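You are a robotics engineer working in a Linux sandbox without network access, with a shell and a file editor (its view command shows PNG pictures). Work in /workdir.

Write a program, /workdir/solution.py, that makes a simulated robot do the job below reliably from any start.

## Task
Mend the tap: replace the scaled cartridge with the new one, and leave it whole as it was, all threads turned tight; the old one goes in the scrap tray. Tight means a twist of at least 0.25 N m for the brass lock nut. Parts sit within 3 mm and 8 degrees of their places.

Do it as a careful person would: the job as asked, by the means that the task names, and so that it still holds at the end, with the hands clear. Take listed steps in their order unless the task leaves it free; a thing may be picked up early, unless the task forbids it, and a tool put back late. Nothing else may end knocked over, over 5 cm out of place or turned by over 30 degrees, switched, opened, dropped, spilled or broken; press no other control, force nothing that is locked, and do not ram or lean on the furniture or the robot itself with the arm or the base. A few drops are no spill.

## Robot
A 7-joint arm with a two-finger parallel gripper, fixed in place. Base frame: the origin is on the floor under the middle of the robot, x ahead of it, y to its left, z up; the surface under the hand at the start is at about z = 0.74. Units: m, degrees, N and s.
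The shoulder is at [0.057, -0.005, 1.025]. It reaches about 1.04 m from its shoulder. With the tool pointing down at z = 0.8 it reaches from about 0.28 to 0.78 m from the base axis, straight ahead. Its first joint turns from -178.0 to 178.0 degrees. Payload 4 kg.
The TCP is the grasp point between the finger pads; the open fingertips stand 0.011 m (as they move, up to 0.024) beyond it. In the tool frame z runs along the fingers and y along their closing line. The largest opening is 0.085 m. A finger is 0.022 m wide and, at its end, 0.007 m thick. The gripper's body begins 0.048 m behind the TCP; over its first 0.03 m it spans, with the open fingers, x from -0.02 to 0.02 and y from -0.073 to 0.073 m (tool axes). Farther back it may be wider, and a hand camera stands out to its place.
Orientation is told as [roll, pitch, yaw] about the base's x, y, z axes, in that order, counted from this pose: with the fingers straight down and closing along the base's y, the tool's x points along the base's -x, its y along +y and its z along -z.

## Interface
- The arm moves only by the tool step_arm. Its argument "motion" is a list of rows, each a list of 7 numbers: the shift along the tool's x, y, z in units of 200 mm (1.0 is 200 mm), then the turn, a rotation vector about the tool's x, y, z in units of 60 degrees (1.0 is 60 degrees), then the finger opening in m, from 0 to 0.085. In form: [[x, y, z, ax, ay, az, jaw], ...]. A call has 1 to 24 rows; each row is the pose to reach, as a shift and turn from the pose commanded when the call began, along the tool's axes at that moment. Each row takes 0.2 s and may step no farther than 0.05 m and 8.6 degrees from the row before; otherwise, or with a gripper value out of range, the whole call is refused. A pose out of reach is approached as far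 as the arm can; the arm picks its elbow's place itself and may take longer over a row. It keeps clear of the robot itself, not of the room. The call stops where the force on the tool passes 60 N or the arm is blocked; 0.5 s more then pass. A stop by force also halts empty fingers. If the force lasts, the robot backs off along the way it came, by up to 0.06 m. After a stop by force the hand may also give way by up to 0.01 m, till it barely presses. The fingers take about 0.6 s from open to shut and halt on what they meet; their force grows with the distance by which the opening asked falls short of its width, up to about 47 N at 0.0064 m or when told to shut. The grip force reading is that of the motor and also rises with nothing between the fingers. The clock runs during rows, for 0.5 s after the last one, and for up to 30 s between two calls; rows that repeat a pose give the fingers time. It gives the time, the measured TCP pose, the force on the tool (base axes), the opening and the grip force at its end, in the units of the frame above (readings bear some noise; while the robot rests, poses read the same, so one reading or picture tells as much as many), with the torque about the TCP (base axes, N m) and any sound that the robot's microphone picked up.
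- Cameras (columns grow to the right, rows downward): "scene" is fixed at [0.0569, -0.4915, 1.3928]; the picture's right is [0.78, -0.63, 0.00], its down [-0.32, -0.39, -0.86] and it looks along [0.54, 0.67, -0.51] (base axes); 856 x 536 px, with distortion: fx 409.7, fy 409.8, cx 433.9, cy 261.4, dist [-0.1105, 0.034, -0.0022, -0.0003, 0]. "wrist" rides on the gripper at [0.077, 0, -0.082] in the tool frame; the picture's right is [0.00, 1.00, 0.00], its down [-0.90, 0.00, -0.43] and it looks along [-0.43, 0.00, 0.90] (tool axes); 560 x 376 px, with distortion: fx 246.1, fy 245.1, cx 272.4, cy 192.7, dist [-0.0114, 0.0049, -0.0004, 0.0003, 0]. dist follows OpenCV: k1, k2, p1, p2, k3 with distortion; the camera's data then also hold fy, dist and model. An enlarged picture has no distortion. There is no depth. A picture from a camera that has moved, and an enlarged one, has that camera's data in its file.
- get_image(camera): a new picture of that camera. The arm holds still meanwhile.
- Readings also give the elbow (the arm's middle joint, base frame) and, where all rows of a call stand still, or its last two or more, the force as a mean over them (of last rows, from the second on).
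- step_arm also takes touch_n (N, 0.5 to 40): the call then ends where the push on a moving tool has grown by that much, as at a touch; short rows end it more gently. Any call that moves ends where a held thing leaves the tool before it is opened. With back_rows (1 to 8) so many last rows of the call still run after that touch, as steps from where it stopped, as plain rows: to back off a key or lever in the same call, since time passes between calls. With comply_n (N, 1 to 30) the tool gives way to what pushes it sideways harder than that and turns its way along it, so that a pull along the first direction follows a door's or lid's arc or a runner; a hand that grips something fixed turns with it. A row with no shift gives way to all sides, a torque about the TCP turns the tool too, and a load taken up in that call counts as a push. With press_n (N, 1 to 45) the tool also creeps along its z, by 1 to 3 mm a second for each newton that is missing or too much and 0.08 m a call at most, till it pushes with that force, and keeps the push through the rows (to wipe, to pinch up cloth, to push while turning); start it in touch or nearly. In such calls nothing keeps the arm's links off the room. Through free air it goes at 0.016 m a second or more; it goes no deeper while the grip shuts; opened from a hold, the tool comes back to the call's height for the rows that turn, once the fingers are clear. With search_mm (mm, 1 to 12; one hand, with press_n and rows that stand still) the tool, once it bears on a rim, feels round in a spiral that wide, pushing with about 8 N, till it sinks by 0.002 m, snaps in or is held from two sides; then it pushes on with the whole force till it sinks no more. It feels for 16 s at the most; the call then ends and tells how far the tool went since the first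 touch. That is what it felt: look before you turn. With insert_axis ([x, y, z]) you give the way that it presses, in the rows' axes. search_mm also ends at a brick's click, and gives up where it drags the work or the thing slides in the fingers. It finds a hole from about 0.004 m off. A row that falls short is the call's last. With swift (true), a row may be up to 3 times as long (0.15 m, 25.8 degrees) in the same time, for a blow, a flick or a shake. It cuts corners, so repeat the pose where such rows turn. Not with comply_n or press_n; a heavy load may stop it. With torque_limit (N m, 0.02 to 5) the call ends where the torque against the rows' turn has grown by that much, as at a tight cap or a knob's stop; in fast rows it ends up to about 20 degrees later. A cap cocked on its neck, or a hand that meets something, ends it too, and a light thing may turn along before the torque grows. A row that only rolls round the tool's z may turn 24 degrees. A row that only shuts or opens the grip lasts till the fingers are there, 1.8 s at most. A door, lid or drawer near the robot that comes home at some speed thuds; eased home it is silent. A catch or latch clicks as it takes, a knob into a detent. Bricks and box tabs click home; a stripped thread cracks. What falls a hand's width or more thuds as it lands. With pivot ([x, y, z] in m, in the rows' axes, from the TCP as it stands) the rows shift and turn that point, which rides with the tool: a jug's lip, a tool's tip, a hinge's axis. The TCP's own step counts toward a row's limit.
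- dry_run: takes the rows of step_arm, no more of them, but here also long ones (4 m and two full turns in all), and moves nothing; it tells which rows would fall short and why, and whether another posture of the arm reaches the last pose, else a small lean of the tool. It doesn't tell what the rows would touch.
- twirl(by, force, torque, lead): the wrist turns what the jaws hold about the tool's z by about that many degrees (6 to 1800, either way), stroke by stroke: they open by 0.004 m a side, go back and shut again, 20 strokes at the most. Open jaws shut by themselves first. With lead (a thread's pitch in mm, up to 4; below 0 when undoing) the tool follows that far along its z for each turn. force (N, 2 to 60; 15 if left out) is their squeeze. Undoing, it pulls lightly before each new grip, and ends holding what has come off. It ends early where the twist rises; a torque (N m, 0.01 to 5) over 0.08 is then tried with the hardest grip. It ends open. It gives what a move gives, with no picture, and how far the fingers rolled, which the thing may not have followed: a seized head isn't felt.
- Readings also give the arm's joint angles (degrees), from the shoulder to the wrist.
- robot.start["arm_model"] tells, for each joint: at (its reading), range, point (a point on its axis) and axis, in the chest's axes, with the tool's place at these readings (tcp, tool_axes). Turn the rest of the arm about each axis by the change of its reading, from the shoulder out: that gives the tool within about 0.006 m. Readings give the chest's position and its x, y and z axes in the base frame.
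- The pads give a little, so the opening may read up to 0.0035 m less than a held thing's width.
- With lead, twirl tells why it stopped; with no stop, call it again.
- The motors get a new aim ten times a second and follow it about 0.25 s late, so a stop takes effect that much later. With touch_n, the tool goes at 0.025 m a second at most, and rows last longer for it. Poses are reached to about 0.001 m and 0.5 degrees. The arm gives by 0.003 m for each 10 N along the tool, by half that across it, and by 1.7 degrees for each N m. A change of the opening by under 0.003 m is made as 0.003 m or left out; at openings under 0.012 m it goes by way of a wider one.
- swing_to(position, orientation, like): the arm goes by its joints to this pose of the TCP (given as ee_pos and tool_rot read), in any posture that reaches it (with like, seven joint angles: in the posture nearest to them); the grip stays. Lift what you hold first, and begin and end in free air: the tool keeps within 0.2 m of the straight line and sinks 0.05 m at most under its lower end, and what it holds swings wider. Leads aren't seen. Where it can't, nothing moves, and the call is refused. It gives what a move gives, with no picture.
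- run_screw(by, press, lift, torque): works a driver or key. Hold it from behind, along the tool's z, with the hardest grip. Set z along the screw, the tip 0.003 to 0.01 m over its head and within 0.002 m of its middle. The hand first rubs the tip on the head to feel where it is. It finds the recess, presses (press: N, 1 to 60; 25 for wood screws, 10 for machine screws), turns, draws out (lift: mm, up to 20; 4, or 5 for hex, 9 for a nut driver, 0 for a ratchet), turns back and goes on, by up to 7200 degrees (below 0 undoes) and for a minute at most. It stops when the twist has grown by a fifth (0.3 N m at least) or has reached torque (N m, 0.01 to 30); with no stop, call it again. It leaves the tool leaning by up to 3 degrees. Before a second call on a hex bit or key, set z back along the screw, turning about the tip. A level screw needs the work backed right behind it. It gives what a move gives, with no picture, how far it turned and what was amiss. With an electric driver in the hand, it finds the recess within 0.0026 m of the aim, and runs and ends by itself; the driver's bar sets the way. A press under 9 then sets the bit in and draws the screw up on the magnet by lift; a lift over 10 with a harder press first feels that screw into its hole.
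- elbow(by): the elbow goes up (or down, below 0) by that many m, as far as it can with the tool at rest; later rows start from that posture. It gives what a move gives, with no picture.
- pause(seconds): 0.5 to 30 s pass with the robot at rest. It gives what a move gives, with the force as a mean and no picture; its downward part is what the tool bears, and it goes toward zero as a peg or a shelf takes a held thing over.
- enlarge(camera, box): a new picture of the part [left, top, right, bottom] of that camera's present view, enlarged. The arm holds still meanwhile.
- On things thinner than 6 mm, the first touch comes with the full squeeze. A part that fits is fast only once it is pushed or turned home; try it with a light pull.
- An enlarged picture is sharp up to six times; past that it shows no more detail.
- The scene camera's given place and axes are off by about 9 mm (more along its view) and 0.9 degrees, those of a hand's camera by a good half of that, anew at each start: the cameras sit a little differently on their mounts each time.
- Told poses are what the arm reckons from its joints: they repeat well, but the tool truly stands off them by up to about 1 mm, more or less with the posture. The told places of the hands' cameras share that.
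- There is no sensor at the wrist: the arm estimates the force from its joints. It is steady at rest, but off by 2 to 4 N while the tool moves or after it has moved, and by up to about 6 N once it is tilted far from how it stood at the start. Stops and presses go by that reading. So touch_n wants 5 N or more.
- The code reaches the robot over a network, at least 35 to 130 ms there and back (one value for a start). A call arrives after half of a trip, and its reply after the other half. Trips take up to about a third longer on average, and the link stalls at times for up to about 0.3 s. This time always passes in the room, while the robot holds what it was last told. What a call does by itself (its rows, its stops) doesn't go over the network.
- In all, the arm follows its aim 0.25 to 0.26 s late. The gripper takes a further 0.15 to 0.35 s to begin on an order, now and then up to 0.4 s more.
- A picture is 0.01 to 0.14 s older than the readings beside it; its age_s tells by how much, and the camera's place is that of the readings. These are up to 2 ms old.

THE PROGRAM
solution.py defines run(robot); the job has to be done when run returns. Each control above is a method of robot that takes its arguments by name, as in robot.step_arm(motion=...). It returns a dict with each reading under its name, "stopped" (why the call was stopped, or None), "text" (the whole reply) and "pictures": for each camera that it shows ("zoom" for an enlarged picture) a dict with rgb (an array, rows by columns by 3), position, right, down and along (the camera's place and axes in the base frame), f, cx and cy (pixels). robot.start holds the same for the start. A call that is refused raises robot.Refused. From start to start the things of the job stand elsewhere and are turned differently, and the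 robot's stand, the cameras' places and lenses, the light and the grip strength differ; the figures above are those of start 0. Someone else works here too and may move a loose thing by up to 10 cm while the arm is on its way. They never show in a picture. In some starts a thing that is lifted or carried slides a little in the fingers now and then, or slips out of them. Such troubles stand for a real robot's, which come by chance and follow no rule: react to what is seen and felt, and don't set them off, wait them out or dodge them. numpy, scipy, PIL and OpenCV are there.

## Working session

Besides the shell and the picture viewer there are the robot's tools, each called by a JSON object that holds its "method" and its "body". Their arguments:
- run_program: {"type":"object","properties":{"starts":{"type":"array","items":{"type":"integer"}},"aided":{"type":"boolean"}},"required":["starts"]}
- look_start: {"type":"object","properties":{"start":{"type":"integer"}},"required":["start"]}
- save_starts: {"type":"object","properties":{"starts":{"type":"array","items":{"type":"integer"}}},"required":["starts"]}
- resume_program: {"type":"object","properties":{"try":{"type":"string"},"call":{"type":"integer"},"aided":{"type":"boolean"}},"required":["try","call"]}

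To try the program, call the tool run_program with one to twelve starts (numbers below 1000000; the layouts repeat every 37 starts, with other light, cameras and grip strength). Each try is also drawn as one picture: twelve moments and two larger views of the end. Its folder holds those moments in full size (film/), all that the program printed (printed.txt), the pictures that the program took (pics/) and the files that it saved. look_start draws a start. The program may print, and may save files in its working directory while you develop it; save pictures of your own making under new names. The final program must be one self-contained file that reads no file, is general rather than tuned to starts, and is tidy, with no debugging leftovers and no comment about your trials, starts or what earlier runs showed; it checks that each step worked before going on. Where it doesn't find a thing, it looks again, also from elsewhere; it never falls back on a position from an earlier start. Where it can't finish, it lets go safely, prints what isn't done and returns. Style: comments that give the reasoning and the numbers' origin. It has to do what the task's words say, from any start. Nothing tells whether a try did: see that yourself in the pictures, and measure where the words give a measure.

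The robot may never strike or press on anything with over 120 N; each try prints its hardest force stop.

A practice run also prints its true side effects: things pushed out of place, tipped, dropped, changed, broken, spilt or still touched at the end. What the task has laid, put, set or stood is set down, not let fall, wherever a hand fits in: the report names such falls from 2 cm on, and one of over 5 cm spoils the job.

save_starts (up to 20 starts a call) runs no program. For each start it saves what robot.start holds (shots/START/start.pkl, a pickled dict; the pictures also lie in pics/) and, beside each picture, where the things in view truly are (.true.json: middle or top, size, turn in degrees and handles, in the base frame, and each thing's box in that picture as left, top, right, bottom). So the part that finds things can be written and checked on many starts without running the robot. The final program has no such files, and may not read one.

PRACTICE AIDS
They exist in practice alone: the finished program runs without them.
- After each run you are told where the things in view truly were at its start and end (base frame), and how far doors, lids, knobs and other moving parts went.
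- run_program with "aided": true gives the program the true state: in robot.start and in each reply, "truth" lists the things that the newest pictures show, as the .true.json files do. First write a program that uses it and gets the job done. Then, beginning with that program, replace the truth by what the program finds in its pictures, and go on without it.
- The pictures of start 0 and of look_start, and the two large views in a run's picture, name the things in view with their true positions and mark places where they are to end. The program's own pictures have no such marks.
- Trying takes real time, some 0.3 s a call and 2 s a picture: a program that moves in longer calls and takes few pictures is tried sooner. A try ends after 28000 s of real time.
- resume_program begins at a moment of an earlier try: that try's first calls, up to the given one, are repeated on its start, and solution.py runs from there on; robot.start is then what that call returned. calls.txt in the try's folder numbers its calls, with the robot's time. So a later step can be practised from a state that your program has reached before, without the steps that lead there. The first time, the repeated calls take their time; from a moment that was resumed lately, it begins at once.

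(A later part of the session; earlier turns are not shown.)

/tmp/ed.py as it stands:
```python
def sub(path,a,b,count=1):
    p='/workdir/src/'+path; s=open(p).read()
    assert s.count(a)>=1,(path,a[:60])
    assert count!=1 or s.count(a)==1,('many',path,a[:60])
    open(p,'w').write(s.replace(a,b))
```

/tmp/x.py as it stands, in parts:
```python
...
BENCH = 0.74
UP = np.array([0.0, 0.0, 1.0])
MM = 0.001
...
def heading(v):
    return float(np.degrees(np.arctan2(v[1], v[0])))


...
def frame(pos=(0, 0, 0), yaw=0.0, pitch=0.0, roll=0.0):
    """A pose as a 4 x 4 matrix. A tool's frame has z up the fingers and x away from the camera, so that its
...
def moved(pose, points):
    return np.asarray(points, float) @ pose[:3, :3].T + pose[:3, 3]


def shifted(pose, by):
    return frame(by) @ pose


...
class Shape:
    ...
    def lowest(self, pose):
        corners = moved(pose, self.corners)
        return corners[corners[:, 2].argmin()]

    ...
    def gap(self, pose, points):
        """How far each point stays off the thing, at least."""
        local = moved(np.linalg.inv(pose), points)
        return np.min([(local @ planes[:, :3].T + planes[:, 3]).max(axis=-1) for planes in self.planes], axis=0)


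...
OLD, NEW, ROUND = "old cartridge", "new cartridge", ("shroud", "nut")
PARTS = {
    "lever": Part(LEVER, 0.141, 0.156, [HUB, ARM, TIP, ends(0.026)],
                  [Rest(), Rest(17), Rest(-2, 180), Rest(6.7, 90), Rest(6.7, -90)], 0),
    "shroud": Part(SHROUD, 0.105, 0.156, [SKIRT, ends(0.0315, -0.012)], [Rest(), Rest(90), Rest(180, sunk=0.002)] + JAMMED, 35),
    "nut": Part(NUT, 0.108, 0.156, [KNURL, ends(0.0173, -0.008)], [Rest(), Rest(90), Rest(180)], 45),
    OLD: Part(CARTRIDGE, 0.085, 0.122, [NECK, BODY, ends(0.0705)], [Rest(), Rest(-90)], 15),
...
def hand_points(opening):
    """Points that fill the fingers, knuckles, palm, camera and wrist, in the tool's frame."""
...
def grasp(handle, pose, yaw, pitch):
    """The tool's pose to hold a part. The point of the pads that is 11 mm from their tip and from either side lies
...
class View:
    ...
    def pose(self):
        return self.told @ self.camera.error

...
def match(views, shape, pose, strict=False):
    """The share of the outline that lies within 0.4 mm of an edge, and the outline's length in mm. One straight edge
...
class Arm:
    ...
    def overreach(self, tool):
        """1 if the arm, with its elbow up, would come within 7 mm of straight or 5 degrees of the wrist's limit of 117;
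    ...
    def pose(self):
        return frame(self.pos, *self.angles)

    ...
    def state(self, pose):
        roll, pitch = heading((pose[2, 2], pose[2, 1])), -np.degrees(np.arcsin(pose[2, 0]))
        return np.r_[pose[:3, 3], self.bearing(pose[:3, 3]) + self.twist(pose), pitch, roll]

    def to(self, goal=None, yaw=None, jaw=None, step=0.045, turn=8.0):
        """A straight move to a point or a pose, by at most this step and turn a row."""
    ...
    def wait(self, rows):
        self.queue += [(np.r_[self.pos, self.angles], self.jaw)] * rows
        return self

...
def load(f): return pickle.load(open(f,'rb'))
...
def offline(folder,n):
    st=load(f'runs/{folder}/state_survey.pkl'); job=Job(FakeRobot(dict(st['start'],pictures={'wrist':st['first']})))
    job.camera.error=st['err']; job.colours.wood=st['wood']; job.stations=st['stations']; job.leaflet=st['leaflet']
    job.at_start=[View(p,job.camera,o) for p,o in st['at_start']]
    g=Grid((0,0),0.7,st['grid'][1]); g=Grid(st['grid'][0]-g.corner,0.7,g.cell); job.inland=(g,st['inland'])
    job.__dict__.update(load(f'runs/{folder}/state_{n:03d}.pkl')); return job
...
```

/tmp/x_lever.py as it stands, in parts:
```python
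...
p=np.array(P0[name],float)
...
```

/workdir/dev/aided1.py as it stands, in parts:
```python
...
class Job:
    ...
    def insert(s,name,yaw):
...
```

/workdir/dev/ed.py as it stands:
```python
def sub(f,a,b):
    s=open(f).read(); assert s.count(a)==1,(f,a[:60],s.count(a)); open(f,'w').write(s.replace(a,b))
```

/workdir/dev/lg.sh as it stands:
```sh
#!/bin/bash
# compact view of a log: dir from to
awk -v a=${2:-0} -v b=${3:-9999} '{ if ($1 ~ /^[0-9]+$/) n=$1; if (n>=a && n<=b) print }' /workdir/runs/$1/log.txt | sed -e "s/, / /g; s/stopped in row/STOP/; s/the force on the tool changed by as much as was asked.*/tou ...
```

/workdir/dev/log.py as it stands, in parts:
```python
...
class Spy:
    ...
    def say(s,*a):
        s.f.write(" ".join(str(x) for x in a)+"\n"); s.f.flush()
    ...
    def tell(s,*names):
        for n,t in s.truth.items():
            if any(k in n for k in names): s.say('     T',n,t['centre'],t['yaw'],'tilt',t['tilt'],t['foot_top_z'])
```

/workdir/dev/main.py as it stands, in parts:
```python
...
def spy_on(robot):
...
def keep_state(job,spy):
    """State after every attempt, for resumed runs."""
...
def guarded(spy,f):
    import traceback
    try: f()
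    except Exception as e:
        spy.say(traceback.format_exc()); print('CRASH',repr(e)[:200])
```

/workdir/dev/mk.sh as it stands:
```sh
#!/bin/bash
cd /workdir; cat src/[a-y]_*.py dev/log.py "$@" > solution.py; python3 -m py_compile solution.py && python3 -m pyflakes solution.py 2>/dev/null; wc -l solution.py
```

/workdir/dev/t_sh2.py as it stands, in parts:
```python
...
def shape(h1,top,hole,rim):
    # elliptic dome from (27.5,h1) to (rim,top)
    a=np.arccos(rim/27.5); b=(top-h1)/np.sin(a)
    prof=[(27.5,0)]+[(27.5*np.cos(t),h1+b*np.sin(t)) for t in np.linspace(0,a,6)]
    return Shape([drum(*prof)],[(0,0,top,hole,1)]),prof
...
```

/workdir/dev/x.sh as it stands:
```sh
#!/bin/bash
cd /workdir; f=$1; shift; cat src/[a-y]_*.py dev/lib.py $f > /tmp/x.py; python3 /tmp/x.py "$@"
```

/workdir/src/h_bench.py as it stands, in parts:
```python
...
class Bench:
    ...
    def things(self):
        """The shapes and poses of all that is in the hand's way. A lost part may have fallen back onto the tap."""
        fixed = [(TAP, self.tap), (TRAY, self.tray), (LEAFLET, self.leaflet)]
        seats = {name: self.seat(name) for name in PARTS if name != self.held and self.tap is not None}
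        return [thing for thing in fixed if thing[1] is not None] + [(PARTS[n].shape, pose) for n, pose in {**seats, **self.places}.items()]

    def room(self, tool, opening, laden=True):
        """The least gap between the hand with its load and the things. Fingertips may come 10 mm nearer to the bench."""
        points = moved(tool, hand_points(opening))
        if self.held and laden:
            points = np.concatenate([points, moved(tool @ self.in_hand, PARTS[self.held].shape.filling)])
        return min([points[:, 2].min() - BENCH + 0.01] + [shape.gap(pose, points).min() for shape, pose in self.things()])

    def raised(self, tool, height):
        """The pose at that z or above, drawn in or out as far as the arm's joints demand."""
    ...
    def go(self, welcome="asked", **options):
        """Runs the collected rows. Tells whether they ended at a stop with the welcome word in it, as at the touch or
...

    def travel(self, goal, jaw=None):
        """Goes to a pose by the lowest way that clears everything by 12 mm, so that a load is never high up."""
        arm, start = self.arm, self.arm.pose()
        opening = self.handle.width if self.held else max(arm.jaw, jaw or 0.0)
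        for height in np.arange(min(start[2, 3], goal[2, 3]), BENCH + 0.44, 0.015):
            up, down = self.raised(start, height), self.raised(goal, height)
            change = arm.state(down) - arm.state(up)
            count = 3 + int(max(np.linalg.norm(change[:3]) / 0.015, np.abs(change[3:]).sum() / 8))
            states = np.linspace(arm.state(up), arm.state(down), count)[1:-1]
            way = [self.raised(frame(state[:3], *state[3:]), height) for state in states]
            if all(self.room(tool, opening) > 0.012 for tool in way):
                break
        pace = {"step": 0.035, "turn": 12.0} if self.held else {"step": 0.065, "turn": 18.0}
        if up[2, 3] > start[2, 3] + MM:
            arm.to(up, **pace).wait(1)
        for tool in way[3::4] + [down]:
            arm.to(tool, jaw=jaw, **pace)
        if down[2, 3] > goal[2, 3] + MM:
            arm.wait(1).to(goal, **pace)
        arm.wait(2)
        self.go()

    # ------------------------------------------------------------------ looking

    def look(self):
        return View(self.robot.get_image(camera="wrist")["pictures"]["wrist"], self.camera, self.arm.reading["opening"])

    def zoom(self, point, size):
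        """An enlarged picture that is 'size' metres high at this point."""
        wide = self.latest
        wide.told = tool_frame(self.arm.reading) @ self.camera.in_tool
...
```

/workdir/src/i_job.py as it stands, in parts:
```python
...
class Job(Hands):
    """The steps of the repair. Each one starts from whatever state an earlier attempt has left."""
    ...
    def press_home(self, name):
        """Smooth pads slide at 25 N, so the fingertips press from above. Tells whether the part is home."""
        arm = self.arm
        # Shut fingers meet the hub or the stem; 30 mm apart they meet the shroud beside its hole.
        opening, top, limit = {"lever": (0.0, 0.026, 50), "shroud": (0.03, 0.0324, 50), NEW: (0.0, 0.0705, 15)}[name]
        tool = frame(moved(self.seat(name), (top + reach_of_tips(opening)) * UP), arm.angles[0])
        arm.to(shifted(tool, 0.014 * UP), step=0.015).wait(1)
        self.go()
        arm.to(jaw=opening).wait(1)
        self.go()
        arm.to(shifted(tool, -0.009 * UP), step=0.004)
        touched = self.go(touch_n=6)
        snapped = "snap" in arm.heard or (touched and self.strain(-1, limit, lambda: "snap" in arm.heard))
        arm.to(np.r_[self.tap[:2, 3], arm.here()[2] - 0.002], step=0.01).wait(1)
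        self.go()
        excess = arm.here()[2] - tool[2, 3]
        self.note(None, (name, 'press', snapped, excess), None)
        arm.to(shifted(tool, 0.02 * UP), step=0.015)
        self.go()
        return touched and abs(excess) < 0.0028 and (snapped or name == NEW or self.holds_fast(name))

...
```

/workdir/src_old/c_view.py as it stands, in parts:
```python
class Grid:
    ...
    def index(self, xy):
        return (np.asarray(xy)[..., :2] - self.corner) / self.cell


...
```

```bash
cd /workdir && cp -r src src_040 && cat > /tmp/e.py <<'E'
import sys; sys.path.insert(0,'dev')
from ed import sub
s=open('src/h_bench.py').read()
a=s.index('    def travel(self, goal, jaw=None):'); b=s.index('    # ------------------------------------------------------------------ looking')
s=s[:a]+'''    def route(self, goal, opening):
        """The lowest straight way that clears everything by 12 mm, as poses at most 15 mm and 8 degrees apart."""
        arm, start = self.arm, self.arm.pose()
        for height in np.arange(min(start[2, 3], goal[2, 3]), BENCH + 0.44, 0.015):
            up, down = self.raised(start, height), self.raised(goal, height)
            change = arm.state(down) - arm.state(up)
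            count = 3 + int(max(np.linalg.norm(change[:3]) / 0.015, np.abs(change[3:]).sum() / 8))
            states = np.linspace(arm.state(up), arm.state(down), count)[1:-1]
            way = [self.raised(frame(state[:3], *state[3:]), height) for state in states]
            if all(self.room(tool, opening) > 0.012 for tool in way):
                break
        return [up] + way + [down]

    def lowered(self, way):
        """A load that slips should not fall far. Where it has 20 mm of room, two poses ahead and behind as well, it goes
        only just above the tallest loose part, which may have been moved unseen."""
        drops = []
        for tool in way:
            spare = PARTS[self.held].shape.lowest(tool @ self.in_hand)[2] - BENCH - 0.08
            lower = (shifted(tool, -drop * UP) for drop in np.arange(0.015, spare, 0.015))
            free = itertools.takewhile(lambda pose: self.room(pose, self.handle.width) > 0.02 and not self.arm.overreach(pose), lower)
            drops.append(0.015 * len(list(free)))
        return [shifted(tool, -min(drops[max(0, k - 2):k + 3]) * UP) for k, tool in enumerate(way)]

    def travel(self, goal, jaw=None):
        """Goes to a pose. It pauses at the corners of the way, since fast rows cut them."""
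        arm = self.arm
        if self.held:
            way, stride, pace = self.lowered(self.route(goal, self.handle.width)), 2, {"step": 0.035, "turn": 12.0}
        else:
            way, stride, pace = self.route(goal, max(arm.jaw, jaw or 0.0)), 4, {"step": 0.065, "turn": 18.0}
        if abs(way[0][2, 3] - arm.pos[2]) > MM:
            arm.to(way[0], **pace).wait(1)
        for tool in way[stride:-1:stride] + way[-1:]:
            arm.to(tool, jaw=jaw, **pace)
        if abs(goal[2, 3] - arm.pos[2]) > MM:
            arm.wait(1).to(goal, **pace)
        arm.wait(2)
        self.go()

'''+s[b:]
open('src/h_bench.py','w').write(s)
E
python3 /tmp/e.py; export OMP_NUM_THREADS=1; cat > dev/t_low.py <<'E'
job=offline('039_start142',22)
for name in ('shroud','lever'):
    job.held=name; job.handle=PARTS[name].handles[0]; job.places.pop(name,None)
    seat=job.seat(name); t=grasp(job.handle,seat,heading(seat[:,0]) if name=='lever' else 175,0); job.in_hand=np.linalg.inv(t)@seat
    hi=shifted(t,(0.164-PARTS[name].seat)*UP)
    for xy in ((0.447,-0.192),(0.46,0.09),(0.4,-0.05)):
        lo=shifted(t,np.r_[np.array(xy)-t[:2,3],0.035-PARTS[name].seat])
        for a,b in ((hi,lo),(lo,hi)):
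            job.arm.pos,job.arm.angles=job.arm.state(a)[:3],job.arm.state(a)[3:]
            t0=time.time(); r=job.route(b,job.handle.width); w=job.lowered(r)
            print(name,round(time.time()-t0,2),[int((p[2,3]-BENCH)*1000) for p in r[::2]],[int((p[2,3]-BENCH)*1000) for p in w[::2]])
E
dev/x.sh dev/t_low.py
```

```text
shroud 0.37 [191, 191, 191, 191, 191, 191, 191, 191] [191, 191, 191, 191, 146, 101, 101, 101]
shroud 0.77 [191, 191, 191, 191, 191, 191, 191, 191] [101, 101, 101, 131, 176, 191, 191, 191]
shroud 0.38 [191, 191, 191, 191, 191, 191, 191, 191] [191, 191, 191, 191, 131, 101, 101, 101]
shroud 0.72 [191, 191, 191, 191, 191, 191, 191, 191] [101, 101, 101, 131, 176, 191, 191, 191]
shroud 0.43 [191, 191, 191, 191, 191, 191, 191, 191] [191, 191, 191, 191, 131, 131, 131, 131]
shroud 0.7 [191, 191, 191, 191, 191, 191, 191, 191] [101, 131, 131, 131, 176, 191, 191, 191]
lever 0.4 [194, 194, 194, 194, 194, 194, 194, 194] [194, 194, 194, 179, 119, 104, 104, 104]
lever 0.81 [194, 194, 194, 194, 194, 194, 194, 194] [104, 104, 104, 104, 164, 194, 194, 194]
lever 0.4 [194, 194, 194, 194, 194, 194, 194, 194] [194, 194, 194, 194, 149, 104, 104, 104]
lever 0.95 [194, 194, 194, 194, 194, 194, 194, 194] [104, 104, 104, 104, 179, 194, 194, 194]
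lever 0.46 [194, 194, 194, 194, 194, 194, 194, 194] [194, 194, 194, 194, 134, 134, 134, 134]
lever 0.87 [194, 194, 194, 194, 194, 194, 194, 194] [104, 134, 134, 134, 164, 194, 194, 194]
```

```bash
cd /workdir && export OMP_NUM_THREADS=1; cat > dev/t_prof.py <<'E'
job=offline('039_start142',22); t=job.stations[0]
def tm(f):
    t0=time.process_time()
    for _ in range(50): f()
    return round((time.process_time()-t0)/50*1000,2)
print(tm(lambda: hand_points(0.05)),len(hand_points(0.05)),tm(lambda: job.room(t,0.05)),tm(job.things),tm(lambda: job.arm.overreach(t)),tm(lambda: shifted(t,UP)))
P=moved(t,hand_points(0.05))
for s,p in job.things(): print([len(x) for x in s.planes],tm(lambda: s.gap(p,P)))
E
dev/x.sh dev/t_prof.py; python3 --version
```

```text
0.65 1048 4.57 0.11 0.05 0.02
[6, 6, 34, 6, 6, 6, 34] 0.77
[6, 6, 6, 6] 0.41
[6] 0.13
[66, 6] 0.33
[194] 0.56
[34] 0.17
[34, 34, 6, 6] 0.49
[34, 34, 6, 6] 0.48
Python 3.13.15
```

```bash
cd /workdir && cat > dev/full.py <<'E'
def run(robot):
    spy=spy_on(robot); job=Job(spy); keep_state(job,spy)
    find=job.find
    def find_(name):
        v=find(name); spy.say('   found',name,bool(v)); spy.tell({OLD:'scaled'}.get(name,name)); return v
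    job.find=find_
    guarded(spy,job.mend)
E
dev/mk.sh dev/main.py dev/full.py
```

```text
1861 solution.py
```

{"method": "run_program", "body": {"starts": [152,153,154,155,156,157,158,159,160,161,162,163], "aided": true}}

```text
start 152: the program ran to its end; ended at 397 s after 198 calls; force stops 0; side effects: none; picture: runs/041_start152/film.png
truly, at the start (base frame, m): new cartridge middle [0.045, -0.679, 0.775], turned -105.0 degrees; chrome dome shroud middle [0.15, -0.55, 0.861], turned 180.0 degrees; chrome mixer lever middle [0.15, -0.513, 0.897], turned 180.0 degrees; scrap tray top [0.36, -0.493, 0.744], turned 143.0 degrees; scrap tray middle [0.36, -0.493, 0.755], turned 143.0 degrees
truly, at the end (base frame, m): chrome dome shroud middle [0.15, -0.55, 0.861], turned 168.0 degrees; chrome mixer lever middle [0.151, -0.513, 0.897], turned 178.0 degrees; scaled cartridge middle [0.361, -0.495, 0.779], turned -67.0 degrees; scrap tray top [0.36, -0.493, 0.744], turned 143.0 degrees; scrap tray middle [0.36, -0.493, 0.755], turned 143.0 degrees; mixer tap leaflet middle [0.018, -0.841, 0.873], turned -179.0 degrees
[133] Setback: the shroud is no longer where it was.
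[198] The tap is mended, and the old cartridge is in the tray.

start 153: the program ran to its end; ended at 343 s after 175 calls; force stops 0; side effects: none; picture: runs/041_start153/film.png
truly, at the start (base frame, m): new cartridge middle [0.542, 0.04, 0.775], turned 105.0 degrees; chrome dome shroud middle [0.65, 0.1, 0.861], turned -90.0 degrees; chrome mixer lever middle [0.613, 0.1, 0.897], turned -90.0 degrees; scrap tray top [0.68, 0.295, 0.744], turned -76.0 degrees; scrap tray middle [0.68, 0.295, 0.755], turned -76.0 degrees
truly, at the end (base frame, m): chrome dome shroud middle [0.65, 0.1, 0.861], turned -91.0 degrees; chrome mixer lever middle [0.613, 0.1, 0.897], turned -89.0 degrees; scaled cartridge middle [0.681, 0.297, 0.779], turned 15.0 degrees; scrap tray top [0.68, 0.295, 0.744], turned -76.0 degrees; scrap tray middle [0.68, 0.295, 0.755], turned -76.0 degrees; mixer tap leaflet middle [0.861, -0.073, 0.873], turned -107.0 degrees
[175] The tap is mended, and the old cartridge is in the tray.

start 154: the program ran to its end; ended at 349 s after 174 calls; force stops 0; side effects: none; picture: runs/041_start154/film.png
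truly, at the start (base frame, m): new cartridge middle [0.7, -0.126, 0.775], turned 129.0 degrees; chrome dome shroud middle [0.6, 0.0, 0.861], turned -90.0 degrees; chrome mixer lever middle [0.563, 0.0, 0.897], turned -90.0 degrees; scrap tray top [0.609, 0.198, 0.744], turned -53.0 degrees
truly, at the end (base frame, m): chrome dome shroud middle [0.6, 0.0, 0.861], turned -90.0 degrees; chrome mixer lever middle [0.563, -0.001, 0.897], turned -89.0 degrees; scaled cartridge middle [0.613, 0.199, 0.779], turned 26.0 degrees; scrap tray top [0.609, 0.198, 0.744], turned -53.0 degrees; scrap tray middle [0.609, 0.198, 0.755], turned -53.0 degrees
[174] The tap is mended, and the old cartridge is in the tray.

start 155: the program ran to its end; ended at 343 s after 177 calls; force stops 0; side effects: none; picture: runs/041_start155/film.png
truly, at the start (base frame, m): new cartridge middle [0.582, -0.186, 0.775], turned 113.0 degrees; chrome dome shroud middle [0.6, -0.05, 0.861], turned -90.0 degrees; chrome mixer lever middle [0.563, -0.05, 0.897], turned -90.0 degrees; scrap tray top [0.59, 0.132, 0.744], turned -60.0 degrees
truly, at the end (base frame, m): chrome dome shroud middle [0.6, -0.05, 0.861], turned -88.0 degrees; chrome mixer lever middle [0.563, -0.05, 0.897], turned -90.0 degrees; scaled cartridge middle [0.595, 0.133, 0.779], turned 20.0 degrees; scrap tray top [0.59, 0.132, 0.744], turned -60.0 degrees; scrap tray middle [0.59, 0.132, 0.755], turned -60.0 degrees
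[177] The tap is mended, and the old cartridge is in the tray.

start 156: the program ran to its end; ended at 461 s after 241 calls; force stops 0; side effects: none; picture: runs/041_start156/film.png
truly, at the start (base frame, m): new cartridge middle [0.452, 0.114, 0.775], turned 162.0 degrees; chrome dome shroud middle [0.65, 0.05, 0.861], turned -90.0 degrees; chrome mixer lever middle [0.613, 0.05, 0.897], turned -90.0 degrees; scrap tray top [0.691, 0.265, 0.744], turned -98.0 degrees
truly, at the end (base frame, m): chrome dome shroud middle [0.65, 0.05, 0.861], turned -88.0 degrees; chrome mixer lever middle [0.613, 0.05, 0.897], turned -90.0 degrees; scaled cartridge middle [0.692, 0.265, 0.779], turned 17.0 degrees; scrap tray top [0.691, 0.265, 0.744], turned -98.0 degrees; scrap tray middle [0.691, 0.265, 0.755], turned -98.0 degrees; mixer tap leaflet middle [0.869, -0.231, 0.873], turned -73.0 degrees
[25] Setback: the lever slipped out of the fingers.
[184] Setback: the lever slipped out of the fingers.
[241] The tap is mended, and the old cartridge is in the tray.

start 157: the program ran to its end; ended at 438 s after 236 calls; force stops 0; side effects: none; picture: runs/041_start157/film.png
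truly, at the start (base frame, m): new cartridge middle [0.638, -0.134, 0.775], turned 171.0 degrees; chrome dome shroud middle [0.65, 0.0, 0.861], turned -90.0 degrees; chrome mixer lever middle [0.613, 0.0, 0.897], turned -90.0 degrees; scrap tray top [0.521, 0.186, 0.744], turned -117.0 degrees
truly, at the end (base frame, m): chrome dome shroud middle [0.65, 0.0, 0.861], turned -90.0 degrees; chrome mixer lever middle [0.613, 0.0, 0.897], turned -90.0 degrees; scaled cartridge middle [0.523, 0.186, 0.779], turned 22.0 degrees; scrap tray top [0.521, 0.186, 0.744], turned -117.0 degrees; scrap tray middle [0.521, 0.186, 0.755], turned -117.0 degrees
[108] Setback: the nut slipped out of the fingers.
[133] Setback: the nut is no longer where it was.
[236] The tap is mended, and the old cartridge is in the tray.

start 158: the program ran to its end; ended at 341 s after 175 calls; force stops 0; side effects: none; picture: runs/041_start158/film.png
truly, at the start (base frame, m): new cartridge middle [0.568, -0.184, 0.775], turned -17.0 degrees; chrome dome shroud middle [0.6, 0.0, 0.861], turned -90.0 degrees; chrome mixer lever middle [0.563, 0.0, 0.897], turned -90.0 degrees; scrap tray top [0.668, 0.208, 0.744], turned -123.0 degrees
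truly, at the end (base frame, m): chrome dome shroud middle [0.6, 0.0, 0.861], turned -90.0 degrees; chrome mixer lever middle [0.563, 0.0, 0.897], turned -90.0 degrees; scaled cartridge middle [0.669, 0.21, 0.779], turned 19.0 degrees; scrap tray top [0.668, 0.208, 0.744], turned -123.0 degrees; scrap tray middle [0.668, 0.208, 0.755], turned -123.0 degrees; mixer tap leaflet middle [0.88, -0.137, 0.873], turned -78.0 degrees
[175] The tap is mended, and the old cartridge is in the tray.

start 159: the program ran to its end; ended at 360 s after 184 calls; force stops 0; side effects: none; picture: runs/041_start159/film.png
truly, at the start (base frame, m): new cartridge middle [0.761, 0.028, 0.775], turned 131.0 degrees; chrome dome shroud middle [0.7, 0.15, 0.861], turned -90.0 degrees; chrome mixer lever middle [0.663, 0.15, 0.897], turned -90.0 degrees; scrap tray top [0.623, 0.39, 0.744], turned -121.0 degrees
truly, at the end (base frame, m): chrome dome shroud middle [0.7, 0.15, 0.861], turned -90.0 degrees; chrome mixer lever middle [0.663, 0.151, 0.897], turned -90.0 degrees; scaled cartridge middle [0.625, 0.392, 0.779], turned 23.0 degrees; scrap tray top [0.623, 0.39, 0.744], turned -121.0 degrees; scrap tray middle [0.623, 0.39, 0.755], turned -121.0 degrees; mixer tap leaflet middle [0.978, -0.011, 0.873], turned -80.0 degrees
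[184] The tap is mended, and the old cartridge is in the tray.

start 160: the program ran to its end; ended at 418 s after 216 calls; force stops 0; side effects: none; picture: runs/041_start160/film.png
truly, at the start (base frame, m): new cartridge middle [0.484, 0.082, 0.775], turned -18.0 degrees; chrome dome shroud middle [0.6, 0.0, 0.861], turned -90.0 degrees; chrome mixer lever middle [0.563, 0.0, 0.897], turned -90.0 degrees; scrap tray top [0.478, 0.202, 0.744], turned -76.0 degrees; scrap tray middle [0.478, 0.202, 0.755], turned -76.0 degrees
truly, at the end (base frame, m): chrome dome shroud middle [0.6, 0.0, 0.861], turned -92.0 degrees; chrome mixer lever middle [0.563, 0.0, 0.897], turned -90.0 degrees; scaled cartridge middle [0.479, 0.203, 0.779], turned 37.0 degrees; scrap tray top [0.478, 0.202, 0.744], turned -76.0 degrees; scrap tray middle [0.478, 0.202, 0.755], turned -76.0 degrees
[163] Setback: the lever slipped out of the fingers.
[216] The tap is mended, and the old cartridge is in the tray.

start 161: the program ran to its end; ended at 341 s after 176 calls; force stops 0; side effects: none; picture: runs/041_start161/film.png
truly, at the start (base frame, m): new cartridge middle [0.486, -0.066, 0.775], turned 116.0 degrees; chrome dome shroud middle [0.6, 0.05, 0.861], turned -90.0 degrees; chrome mixer lever middle [0.563, 0.05, 0.897], turned -90.0 degrees; scrap tray top [0.623, 0.278, 0.744], turned -63.0 degrees
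truly, at the end (base frame, m): chrome dome shroud middle [0.6, 0.05, 0.861], turned -91.0 degrees; chrome mixer lever middle [0.563, 0.051, 0.897], turned -91.0 degrees; scaled cartridge middle [0.624, 0.28, 0.779], turned 21.0 degrees; scrap tray top [0.623, 0.278, 0.744], turned -63.0 degrees; scrap tray middle [0.623, 0.278, 0.755], turned -63.0 degrees; mixer tap leaflet middle [0.882, -0.094, 0.873], turned -96.0 degrees
[176] The tap is mended, and the old cartridge is in the tray.

start 162: the program ran to its end; ended at 342 s after 174 calls; force stops 0; side effects: none; picture: runs/041_start162/film.png
truly, at the start (base frame, m): new cartridge middle [0.402, -0.125, 0.775], turned -165.0 degrees; chrome dome shroud middle [0.6, 0.0, 0.861], turned -90.0 degrees; chrome mixer lever middle [0.563, 0.0, 0.897], turned -90.0 degrees; scrap tray top [0.49, 0.198, 0.744], turned -69.0 degrees
truly, at the end (base frame, m): chrome dome shroud middle [0.6, 0.0, 0.861], turned -90.0 degrees; chrome mixer lever middle [0.563, -0.001, 0.897], turned -89.0 degrees; scaled cartridge middle [0.49, 0.201, 0.779], turned 31.0 degrees; scrap tray top [0.49, 0.198, 0.744], turned -69.0 degrees; scrap tray middle [0.49, 0.198, 0.755], turned -69.0 degrees
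[174] The tap is mended, and the old cartridge is in the tray.

start 163: the program ran to its end; ended at 365 s after 178 calls; force stops 0; side effects: none; picture: runs/041_start163/film.png
truly, at the start (base frame, m): new cartridge middle [0.736, 0.196, 0.775], turned -93.0 degrees; chrome dome shroud middle [0.65, 0.05, 0.861], turned -90.0 degrees; chrome mixer lever middle [0.613, 0.05, 0.897], turned -90.0 degrees; scrap tray top [0.593, 0.289, 0.744], turned -116.0 degrees
truly, at the end (base frame, m): chrome dome shroud middle [0.65, 0.05, 0.861], turned -87.0 degrees; chrome mixer lever middle [0.613, 0.05, 0.897], turned -90.0 degrees; scaled cartridge middle [0.595, 0.289, 0.779], turned 23.0 degrees; scrap tray top [0.593, 0.289, 0.744], turned -116.0 degrees; scrap tray middle [0.593, 0.289, 0.755], turned -116.0 degrees; mixer tap leaflet middle [0.889, -0.158, 0.873], turned -90.0 degrees
[178] The tap is mended, and the old cartridge is in the tray.
```

```bash
cd /workdir; for d in runs/041_start*; do echo "$(basename $d): $(grep ' screw ' $d/log.txt | grep 'stopped' | sed 's/.*\[\([-0-9.]*\) \([-0-9.]*\) \([-0-9.]*\)\] \[[^,]*, [^,]*, \([-0-9.]*\)\].*Tz \([-0-9.]*\) op \([0-9.]*\) \([0-9]*\).*/z\3 yaw\4 Tz\5 g\7;/' | tr '\n' ' ') $(grep 'note press_home' $d/log.txt | sed "s/.*\[//; s/'press', //; s/\]//; s/new cartridge/new/" | tr -d "'," | tr '\n' ';')"; done; python3 - <<'E'
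import glob,pickle
for d in sorted(glob.glob('runs/041_start*')):
    last={}
    for f in sorted(glob.glob(d+'/p*.pkl')):
        for t in pickle.load(open(f,'rb'))['truth'] or []:
            if 'centre' in t and ('nut' in t['name'] or 'new' in t['name']): last[t['name']]=(f[-30:].split('/')[-1][:4],t['centre'],t['yaw'],t['tilt'])
    first={}
    for f in sorted(glob.glob(d+'/p*.pkl')):
        for t in pickle.load(open(f,'rb'))['truth'] or []:
            if 'centre' in t and ('nut' in t['name'] or 'scaled' in t['name']): first.setdefault(t['name'][:5],(t['centre'],t['yaw']))
    print(d[-3:],[v[1:] for v in last.values()],list(first.values()))
E
```

```text
041_start152: z128.9 yaw21.1 Tz-0.48 g42; z128.8 yaw20.6 Tz-0.13 g42;  new False 0.0004;shroud True 0.0013;lever True 0.0;
041_start153: z131.0 yaw128.6 Tz-0.36 g46; z130.9 yaw128.2 Tz-0.38 g46;  new False 0.0003;shroud True 0.0006;lever True -0.0005;
041_start154: z129.9 yaw111.5 Tz-0.5 g44; z129.9 yaw111.0 Tz-0.44 g44;  new False 0.0;shroud True 0.0003;lever True -0.0007;
041_start155: z129.2 yaw110.7 Tz-0.26 g63; z129.1 yaw110.4 Tz-0.21 g63;  new False 0.0012;shroud True 0.0017;lever True 0.0006;
041_start156: z130.7 yaw107.8 Tz-0.27 g32; z130.6 yaw107.6 Tz-0.04 g31;  new False 0.0005;shroud True 0.002;lever True 0.0003;
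041_start157: z130.5 yaw112.6 Tz-0.14 g37; z130.4 yaw112.1 Tz-0.27 g37;  new False 0.0001;shroud True 0.0004;lever True -0.0004;
041_start158: z129.6 yaw113.2 Tz-0.11 g50; z129.6 yaw111.8 Tz0.06 g50;  new False 0.0004;shroud True 0.0006;lever True -0.0004;
041_start159: z130.8 yaw131.2 Tz-0.27 g64; z130.7 yaw131.0 Tz0.04 g64;  new False 0.0002;shroud True 0.0006;lever True -0.0004;
041_start160: z130.6 yaw109.4 Tz-0.12 g44; z130.5 yaw108.8 Tz-0.44 g45;  new False 0.0002;shroud True 0.0008;lever True -0.0004;
041_start161: z130.1 yaw110.8 Tz-0.54 g51; z130.0 yaw110.3 Tz-0.47 g51;  new False 0.0004;shroud True 0.0009;lever True 0.0;
041_start162: z130.6 yaw111.1 Tz-0.31 g38; z130.6 yaw110.5 Tz-0.37 g38;  new False 0.0;shroud True 0.001;lever True -0.0005;
041_start163: z129.5 yaw113.4 Tz-0.52 g38; z129.4 yaw112.5 Tz-0.53 g39;  new False 0.0003;shroud True 0.0008;lever True -0.0003;
152 [([0.15, -0.549, 0.86], -180.0, 0), ([0.15, -0.55, 0.856], 21.0, 0)] [([0.15, -0.55, 0.856], -180.0), ([0.15, -0.549, 0.86], -180.0)]
153 [([0.648, 0.1, 0.86], -91.0, 0), ([0.65, 0.1, 0.856], 112.0, 0)] [([0.65, 0.1, 0.856], -90.0), ([0.649, 0.1, 0.86], -90.0)]
154 [([0.599, 0.0, 0.86], -87.0, 0), ([0.6, 0.0, 0.856], 111.0, 0)] [([0.6, 0.0, 0.856], -90.0), ([0.599, 0.0, 0.86], -90.0)]
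155 [([0.599, -0.049, 0.86], -90.0, 0), ([0.6, -0.05, 0.856], 111.0, 0)] [([0.6, -0.05, 0.856], -90.0), ([0.599, -0.05, 0.86], -90.0)]
156 [([0.648, 0.05, 0.86], -89.0, 0), ([0.65, 0.05, 0.856], 108.0, 0)] [([0.648, 0.05, 0.86], -90.0), ([0.65, 0.05, 0.856], -90.0)]
157 [([0.648, 0.001, 0.86], -91.0, 0), ([0.65, 0.0, 0.856], 113.0, 0)] [([0.65, 0.0, 0.856], -90.0), ([0.649, 0.0, 0.86], -90.0)]
158 [([0.598, 0.0, 0.86], -90.0, 0), ([0.6, 0.0, 0.856], 111.0, 0)] [([0.6, 0.0, 0.856], -90.0), ([0.599, 0.0, 0.86], -90.0)]
159 [([0.698, 0.15, 0.86], -90.0, 0), ([0.7, 0.15, 0.856], 110.0, 0)] [([0.7, 0.15, 0.856], -90.0), ([0.698, 0.15, 0.86], -90.0)]
160 [([0.599, 0.0, 0.86], -90.0, 0), ([0.6, 0.0, 0.856], 109.0, 0)] [([0.6, 0.0, 0.856], -90.0), ([0.598, 0.0, 0.86], -90.0)]
161 [([0.599, 0.05, 0.86], -89.0, 0), ([0.6, 0.05, 0.856], 111.0, 0)] [([0.6, 0.05, 0.856], -90.0), ([0.598, 0.05, 0.86], -90.0)]
162 [([0.599, 0.001, 0.86], -90.0, 0), ([0.6, 0.0, 0.856], 110.0, 0)] [([0.6, 0.0, 0.856], -90.0), ([0.599, 0.0, 0.86], -90.0)]
163 [([0.649, 0.051, 0.86], -90.0, 0), ([0.65, 0.05, 0.856], 112.0, 0)] [([0.65, 0.05, 0.856], -90.0), ([0.649, 0.051, 0.86], -89.0)]
```

```bash
cd /workdir && python3 - <<'E'
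import glob,pickle,re
for d in sorted(glob.glob('runs/03[89]_start*')):
    last=None
    for f in sorted(glob.glob(d+'/p*.pkl')):
        for t in pickle.load(open(f,'rb'))['truth'] or []:
            if 'centre' in t and 'nut' in t['name']: last=(t['centre'][2],t['yaw'],t['foot_top_z'])
    L=[l for l in open(d+'/log.txt') if re.match(r'\d+ (screw|run_)',l) and 'torque_limit' in l]
    print(d[-3:],last,len(L),[re.search(r'\] \[[^,]*, [^,]*, ([-\d.]+)\]',l)[1] for l in L[-2:]],end=' || ')
E
echo; dev/lg.sh 041_start154 0 999 175 | grep -A32 "done put_on new" | tail -24
```

```text
132 (0.856, -98.0, [0.848, 0.865]) 5 ['28.9', '27.1'] || 133 (0.856, 114.0, [0.848, 0.865]) 5 ['127.4', '126.2'] || 134 (0.856, 103.0, [0.848, 0.865]) 5 ['96.9', '96.7'] || 135 (0.856, 122.0, [0.848, 0.865]) 5 ['119.4', '119.1'] || 136 (0.856, 32.0, [0.848, 0.865]) 5 ['120.2', '120.0'] || 137 (0.856, 139.0, [0.848, 0.865]) 5 ['115.5', '114.9'] || 138 (0.856, 121.0, [0.848, 0.865]) 5 ['113.7', '113.3'] || 139 (0.856, 110.0, [0.848, 0.865]) 5 ['110.7', '109.8'] || 140 (0.856, 133.0, [0.848, 0.865]) 5 ['109.3', '109.0'] || 141 (0.856, -5.0, [0.848, 0.865]) 5 ['127.2', '126.7'] || 142 (0.856, -165.0, [0.848, 0.865]) 5 ['106.1', '105.6'] || 143 (0.856, 114.0, [0.848, 0.865]) 5 ['115.7', '114.5'] || 144 (0.856, -124.0, [0.848, 0.865]) 5 ['124.9', '124.4'] || 145 (0.856, -90.0, [0.848, 0.865]) 0 [] || 146 (0.856, 108.0, [0.848, 0.865]) 5 ['108.1', '107.7'] || 147 (0.856, 111.0, [0.848, 0.865]) 5 ['110.4', '110.0'] || 148 (0.856, 102.0, [0.848, 0.865]) 5 ['112.5', '111.7'] || 149 (0.856, -161.0, [0.848, 0.865]) 5 ['126.1', '126.0'] || 150 (0.765, -120.0, [0.735, 0.794]) 0 [] || 151 (0.856, -177.0, [0.848, 0.865]) 5 ['123.6', '121.1'] || 
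104 rise t213.9 n2 [579.1 -197.1 51.7] [-0.3 -0.1 158.0] F [-1.0 0.1 -1.6] Tz -0.09 op 48.8 46 q7 30  
   note regard [0.5648] [0.9 -0.1 0.4] [-0.3 -0.7 0]
  T brass lock nut [0.579 -0.197 0.779] -57.0 tilt 0 [0.77 0.787]
106 bring t221.0 n24 [598.8 -17.5 190.1] [-0.1 0 -50.1] F [-1.7 -0.2 -0.9] Tz 0.02 op 48.8 46 q7 138  
107 bring t222.4 n4 [601.1 -0.5 190.6] [0 0 -34.9] F [-0.39 -0.67 -1.73] Tz -0.11 op 48.8 46 q7 150  
   note regard [0.5768] [0 -0.4 0.1] [-0.4 -0.9 0]
  T brass lock nut [0.601 0 0.917] 110.0 tilt 0 [0.909 0.926]
109 put_on t224.3 n5 [601.1 -0.2 163.1] [-0.1 0.1 -34.9] F [-0.9 1.46 -1.92] Tz -0.03 op 48.8 45 q7 150  
110 lower_onto_tap t226.5 n8 [600.2 0 134.1] [-0.1 0 -34.9] F [-0.8 1.0 1.3] Tz 0 op 48.8 46 q7 150 {'touch_n': 7} ['STOP 8: touch
111 screw t227.3 n1 [600.2 0 134.1] [-0.1 0 -34.9] F [-4.0 0.8 6.8] Tz 0 op 48.8 45 q7 150  
112 screw t232.7 n15 [600.3 0.2 132.7] [-0.1 0 35.1] F [-3.6 -0.6 4.2] Tz 0.02 op 48.8 46 q7 -101 {'torque_limit': 0.45} 
113 regrip_nut t234.3 n3 [601.0 0.4 132.8] [-0.1 0 35.1] F [-2.0 -0.3 -0.47] Tz 0.01 op 66.0 0 q7 -102  
114 regrip_nut t239.3 n15 [600.9 0.3 133.6] [-0.3 0 -34.9] F [0.3 0.8 -0.4] Tz -0.07 op 66.0 0 q7 109  
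115 regrip_nut t241.2 n2 [600.4 0 133.5] [-0.4 0.2 -34.9] F [-0.8 -0.21 -0.1] Tz -0.08 op 48.8 46 q7 109  
116 screw t242.3 n2 [600.4 0.1 133.5] [-0.4 0 -34.9] F [-0.6 -0.2 4.6] Tz -0.08 op 48.8 45 q7 109  
117 screw t247.3 n15 [600.5 0.6 132.4] [-0.1 0.1 35.1] F [-5.3 0.7 4.1] Tz -0.09 op 48.8 45 q7 -111 {'torque_limit': 0.45} 
118 regrip_nut t248.9 n3 [600.5 0.6 132.4] [-0.1 0.2 35.1] F [-0.26 0.51 0.05] Tz -0.04 op 66.0 0 q7 -111  
119 regrip_nut t253.9 n15 [601.0 0.1 132.7] [0 -0.2 -34.9] F [-0.3 0.2 -0.9] Tz -0.06 op 66.0 0 q7 108  
120 regrip_nut t256.0 n2 [600.2 -0.3 132.9] [-0.1 -0.3 -35.0] F [-0.08 -1.44 -0.34] Tz -0.1 op 48.8 46 q7 108  
121 screw t257.0 n2 [600.2 -0.3 132.9] [-0.1 -0.3 -35.0] F [-2.1 -1.8 5.1] Tz -0.04 op 48.8 45 q7 108  
122 screw t261.9 n15 [600.4 0.4 131.7] [0 -0.2 35.2] F [-2.5 -0.5 2.6] Tz -0.02 op 48.8 46 q7 -106 {'torque_limit': 0.45} 
123 regrip_nut t263.7 n3 [600.4 0.5 131.7] [0 -0.1 35.2] F [-0.41 0.88 -0.39] Tz 0.05 op 66.0 0 q7 -106  
124 regrip_nut t268.6 n15 [600.3 -0.4 130.9] [0.1 0.1 -35.2] F [-1.0 -0.3 -1.5] Tz -0.03 op 66.0 0 q7 107  
125 regrip_nut t270.8 n2 [600.3 -0.1 131.2] [0 0.1 -35.2] F [-1.15 -0.26 -1.24] Tz -0.08 op 48.5 46 q7 107  
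```

```bash
cd /workdir && grep -l crack runs/*/log.txt; dev/mk.sh dev/main.py dev/e_drop2.py; cp -r src src_041
```

```text
1888 solution.py
```

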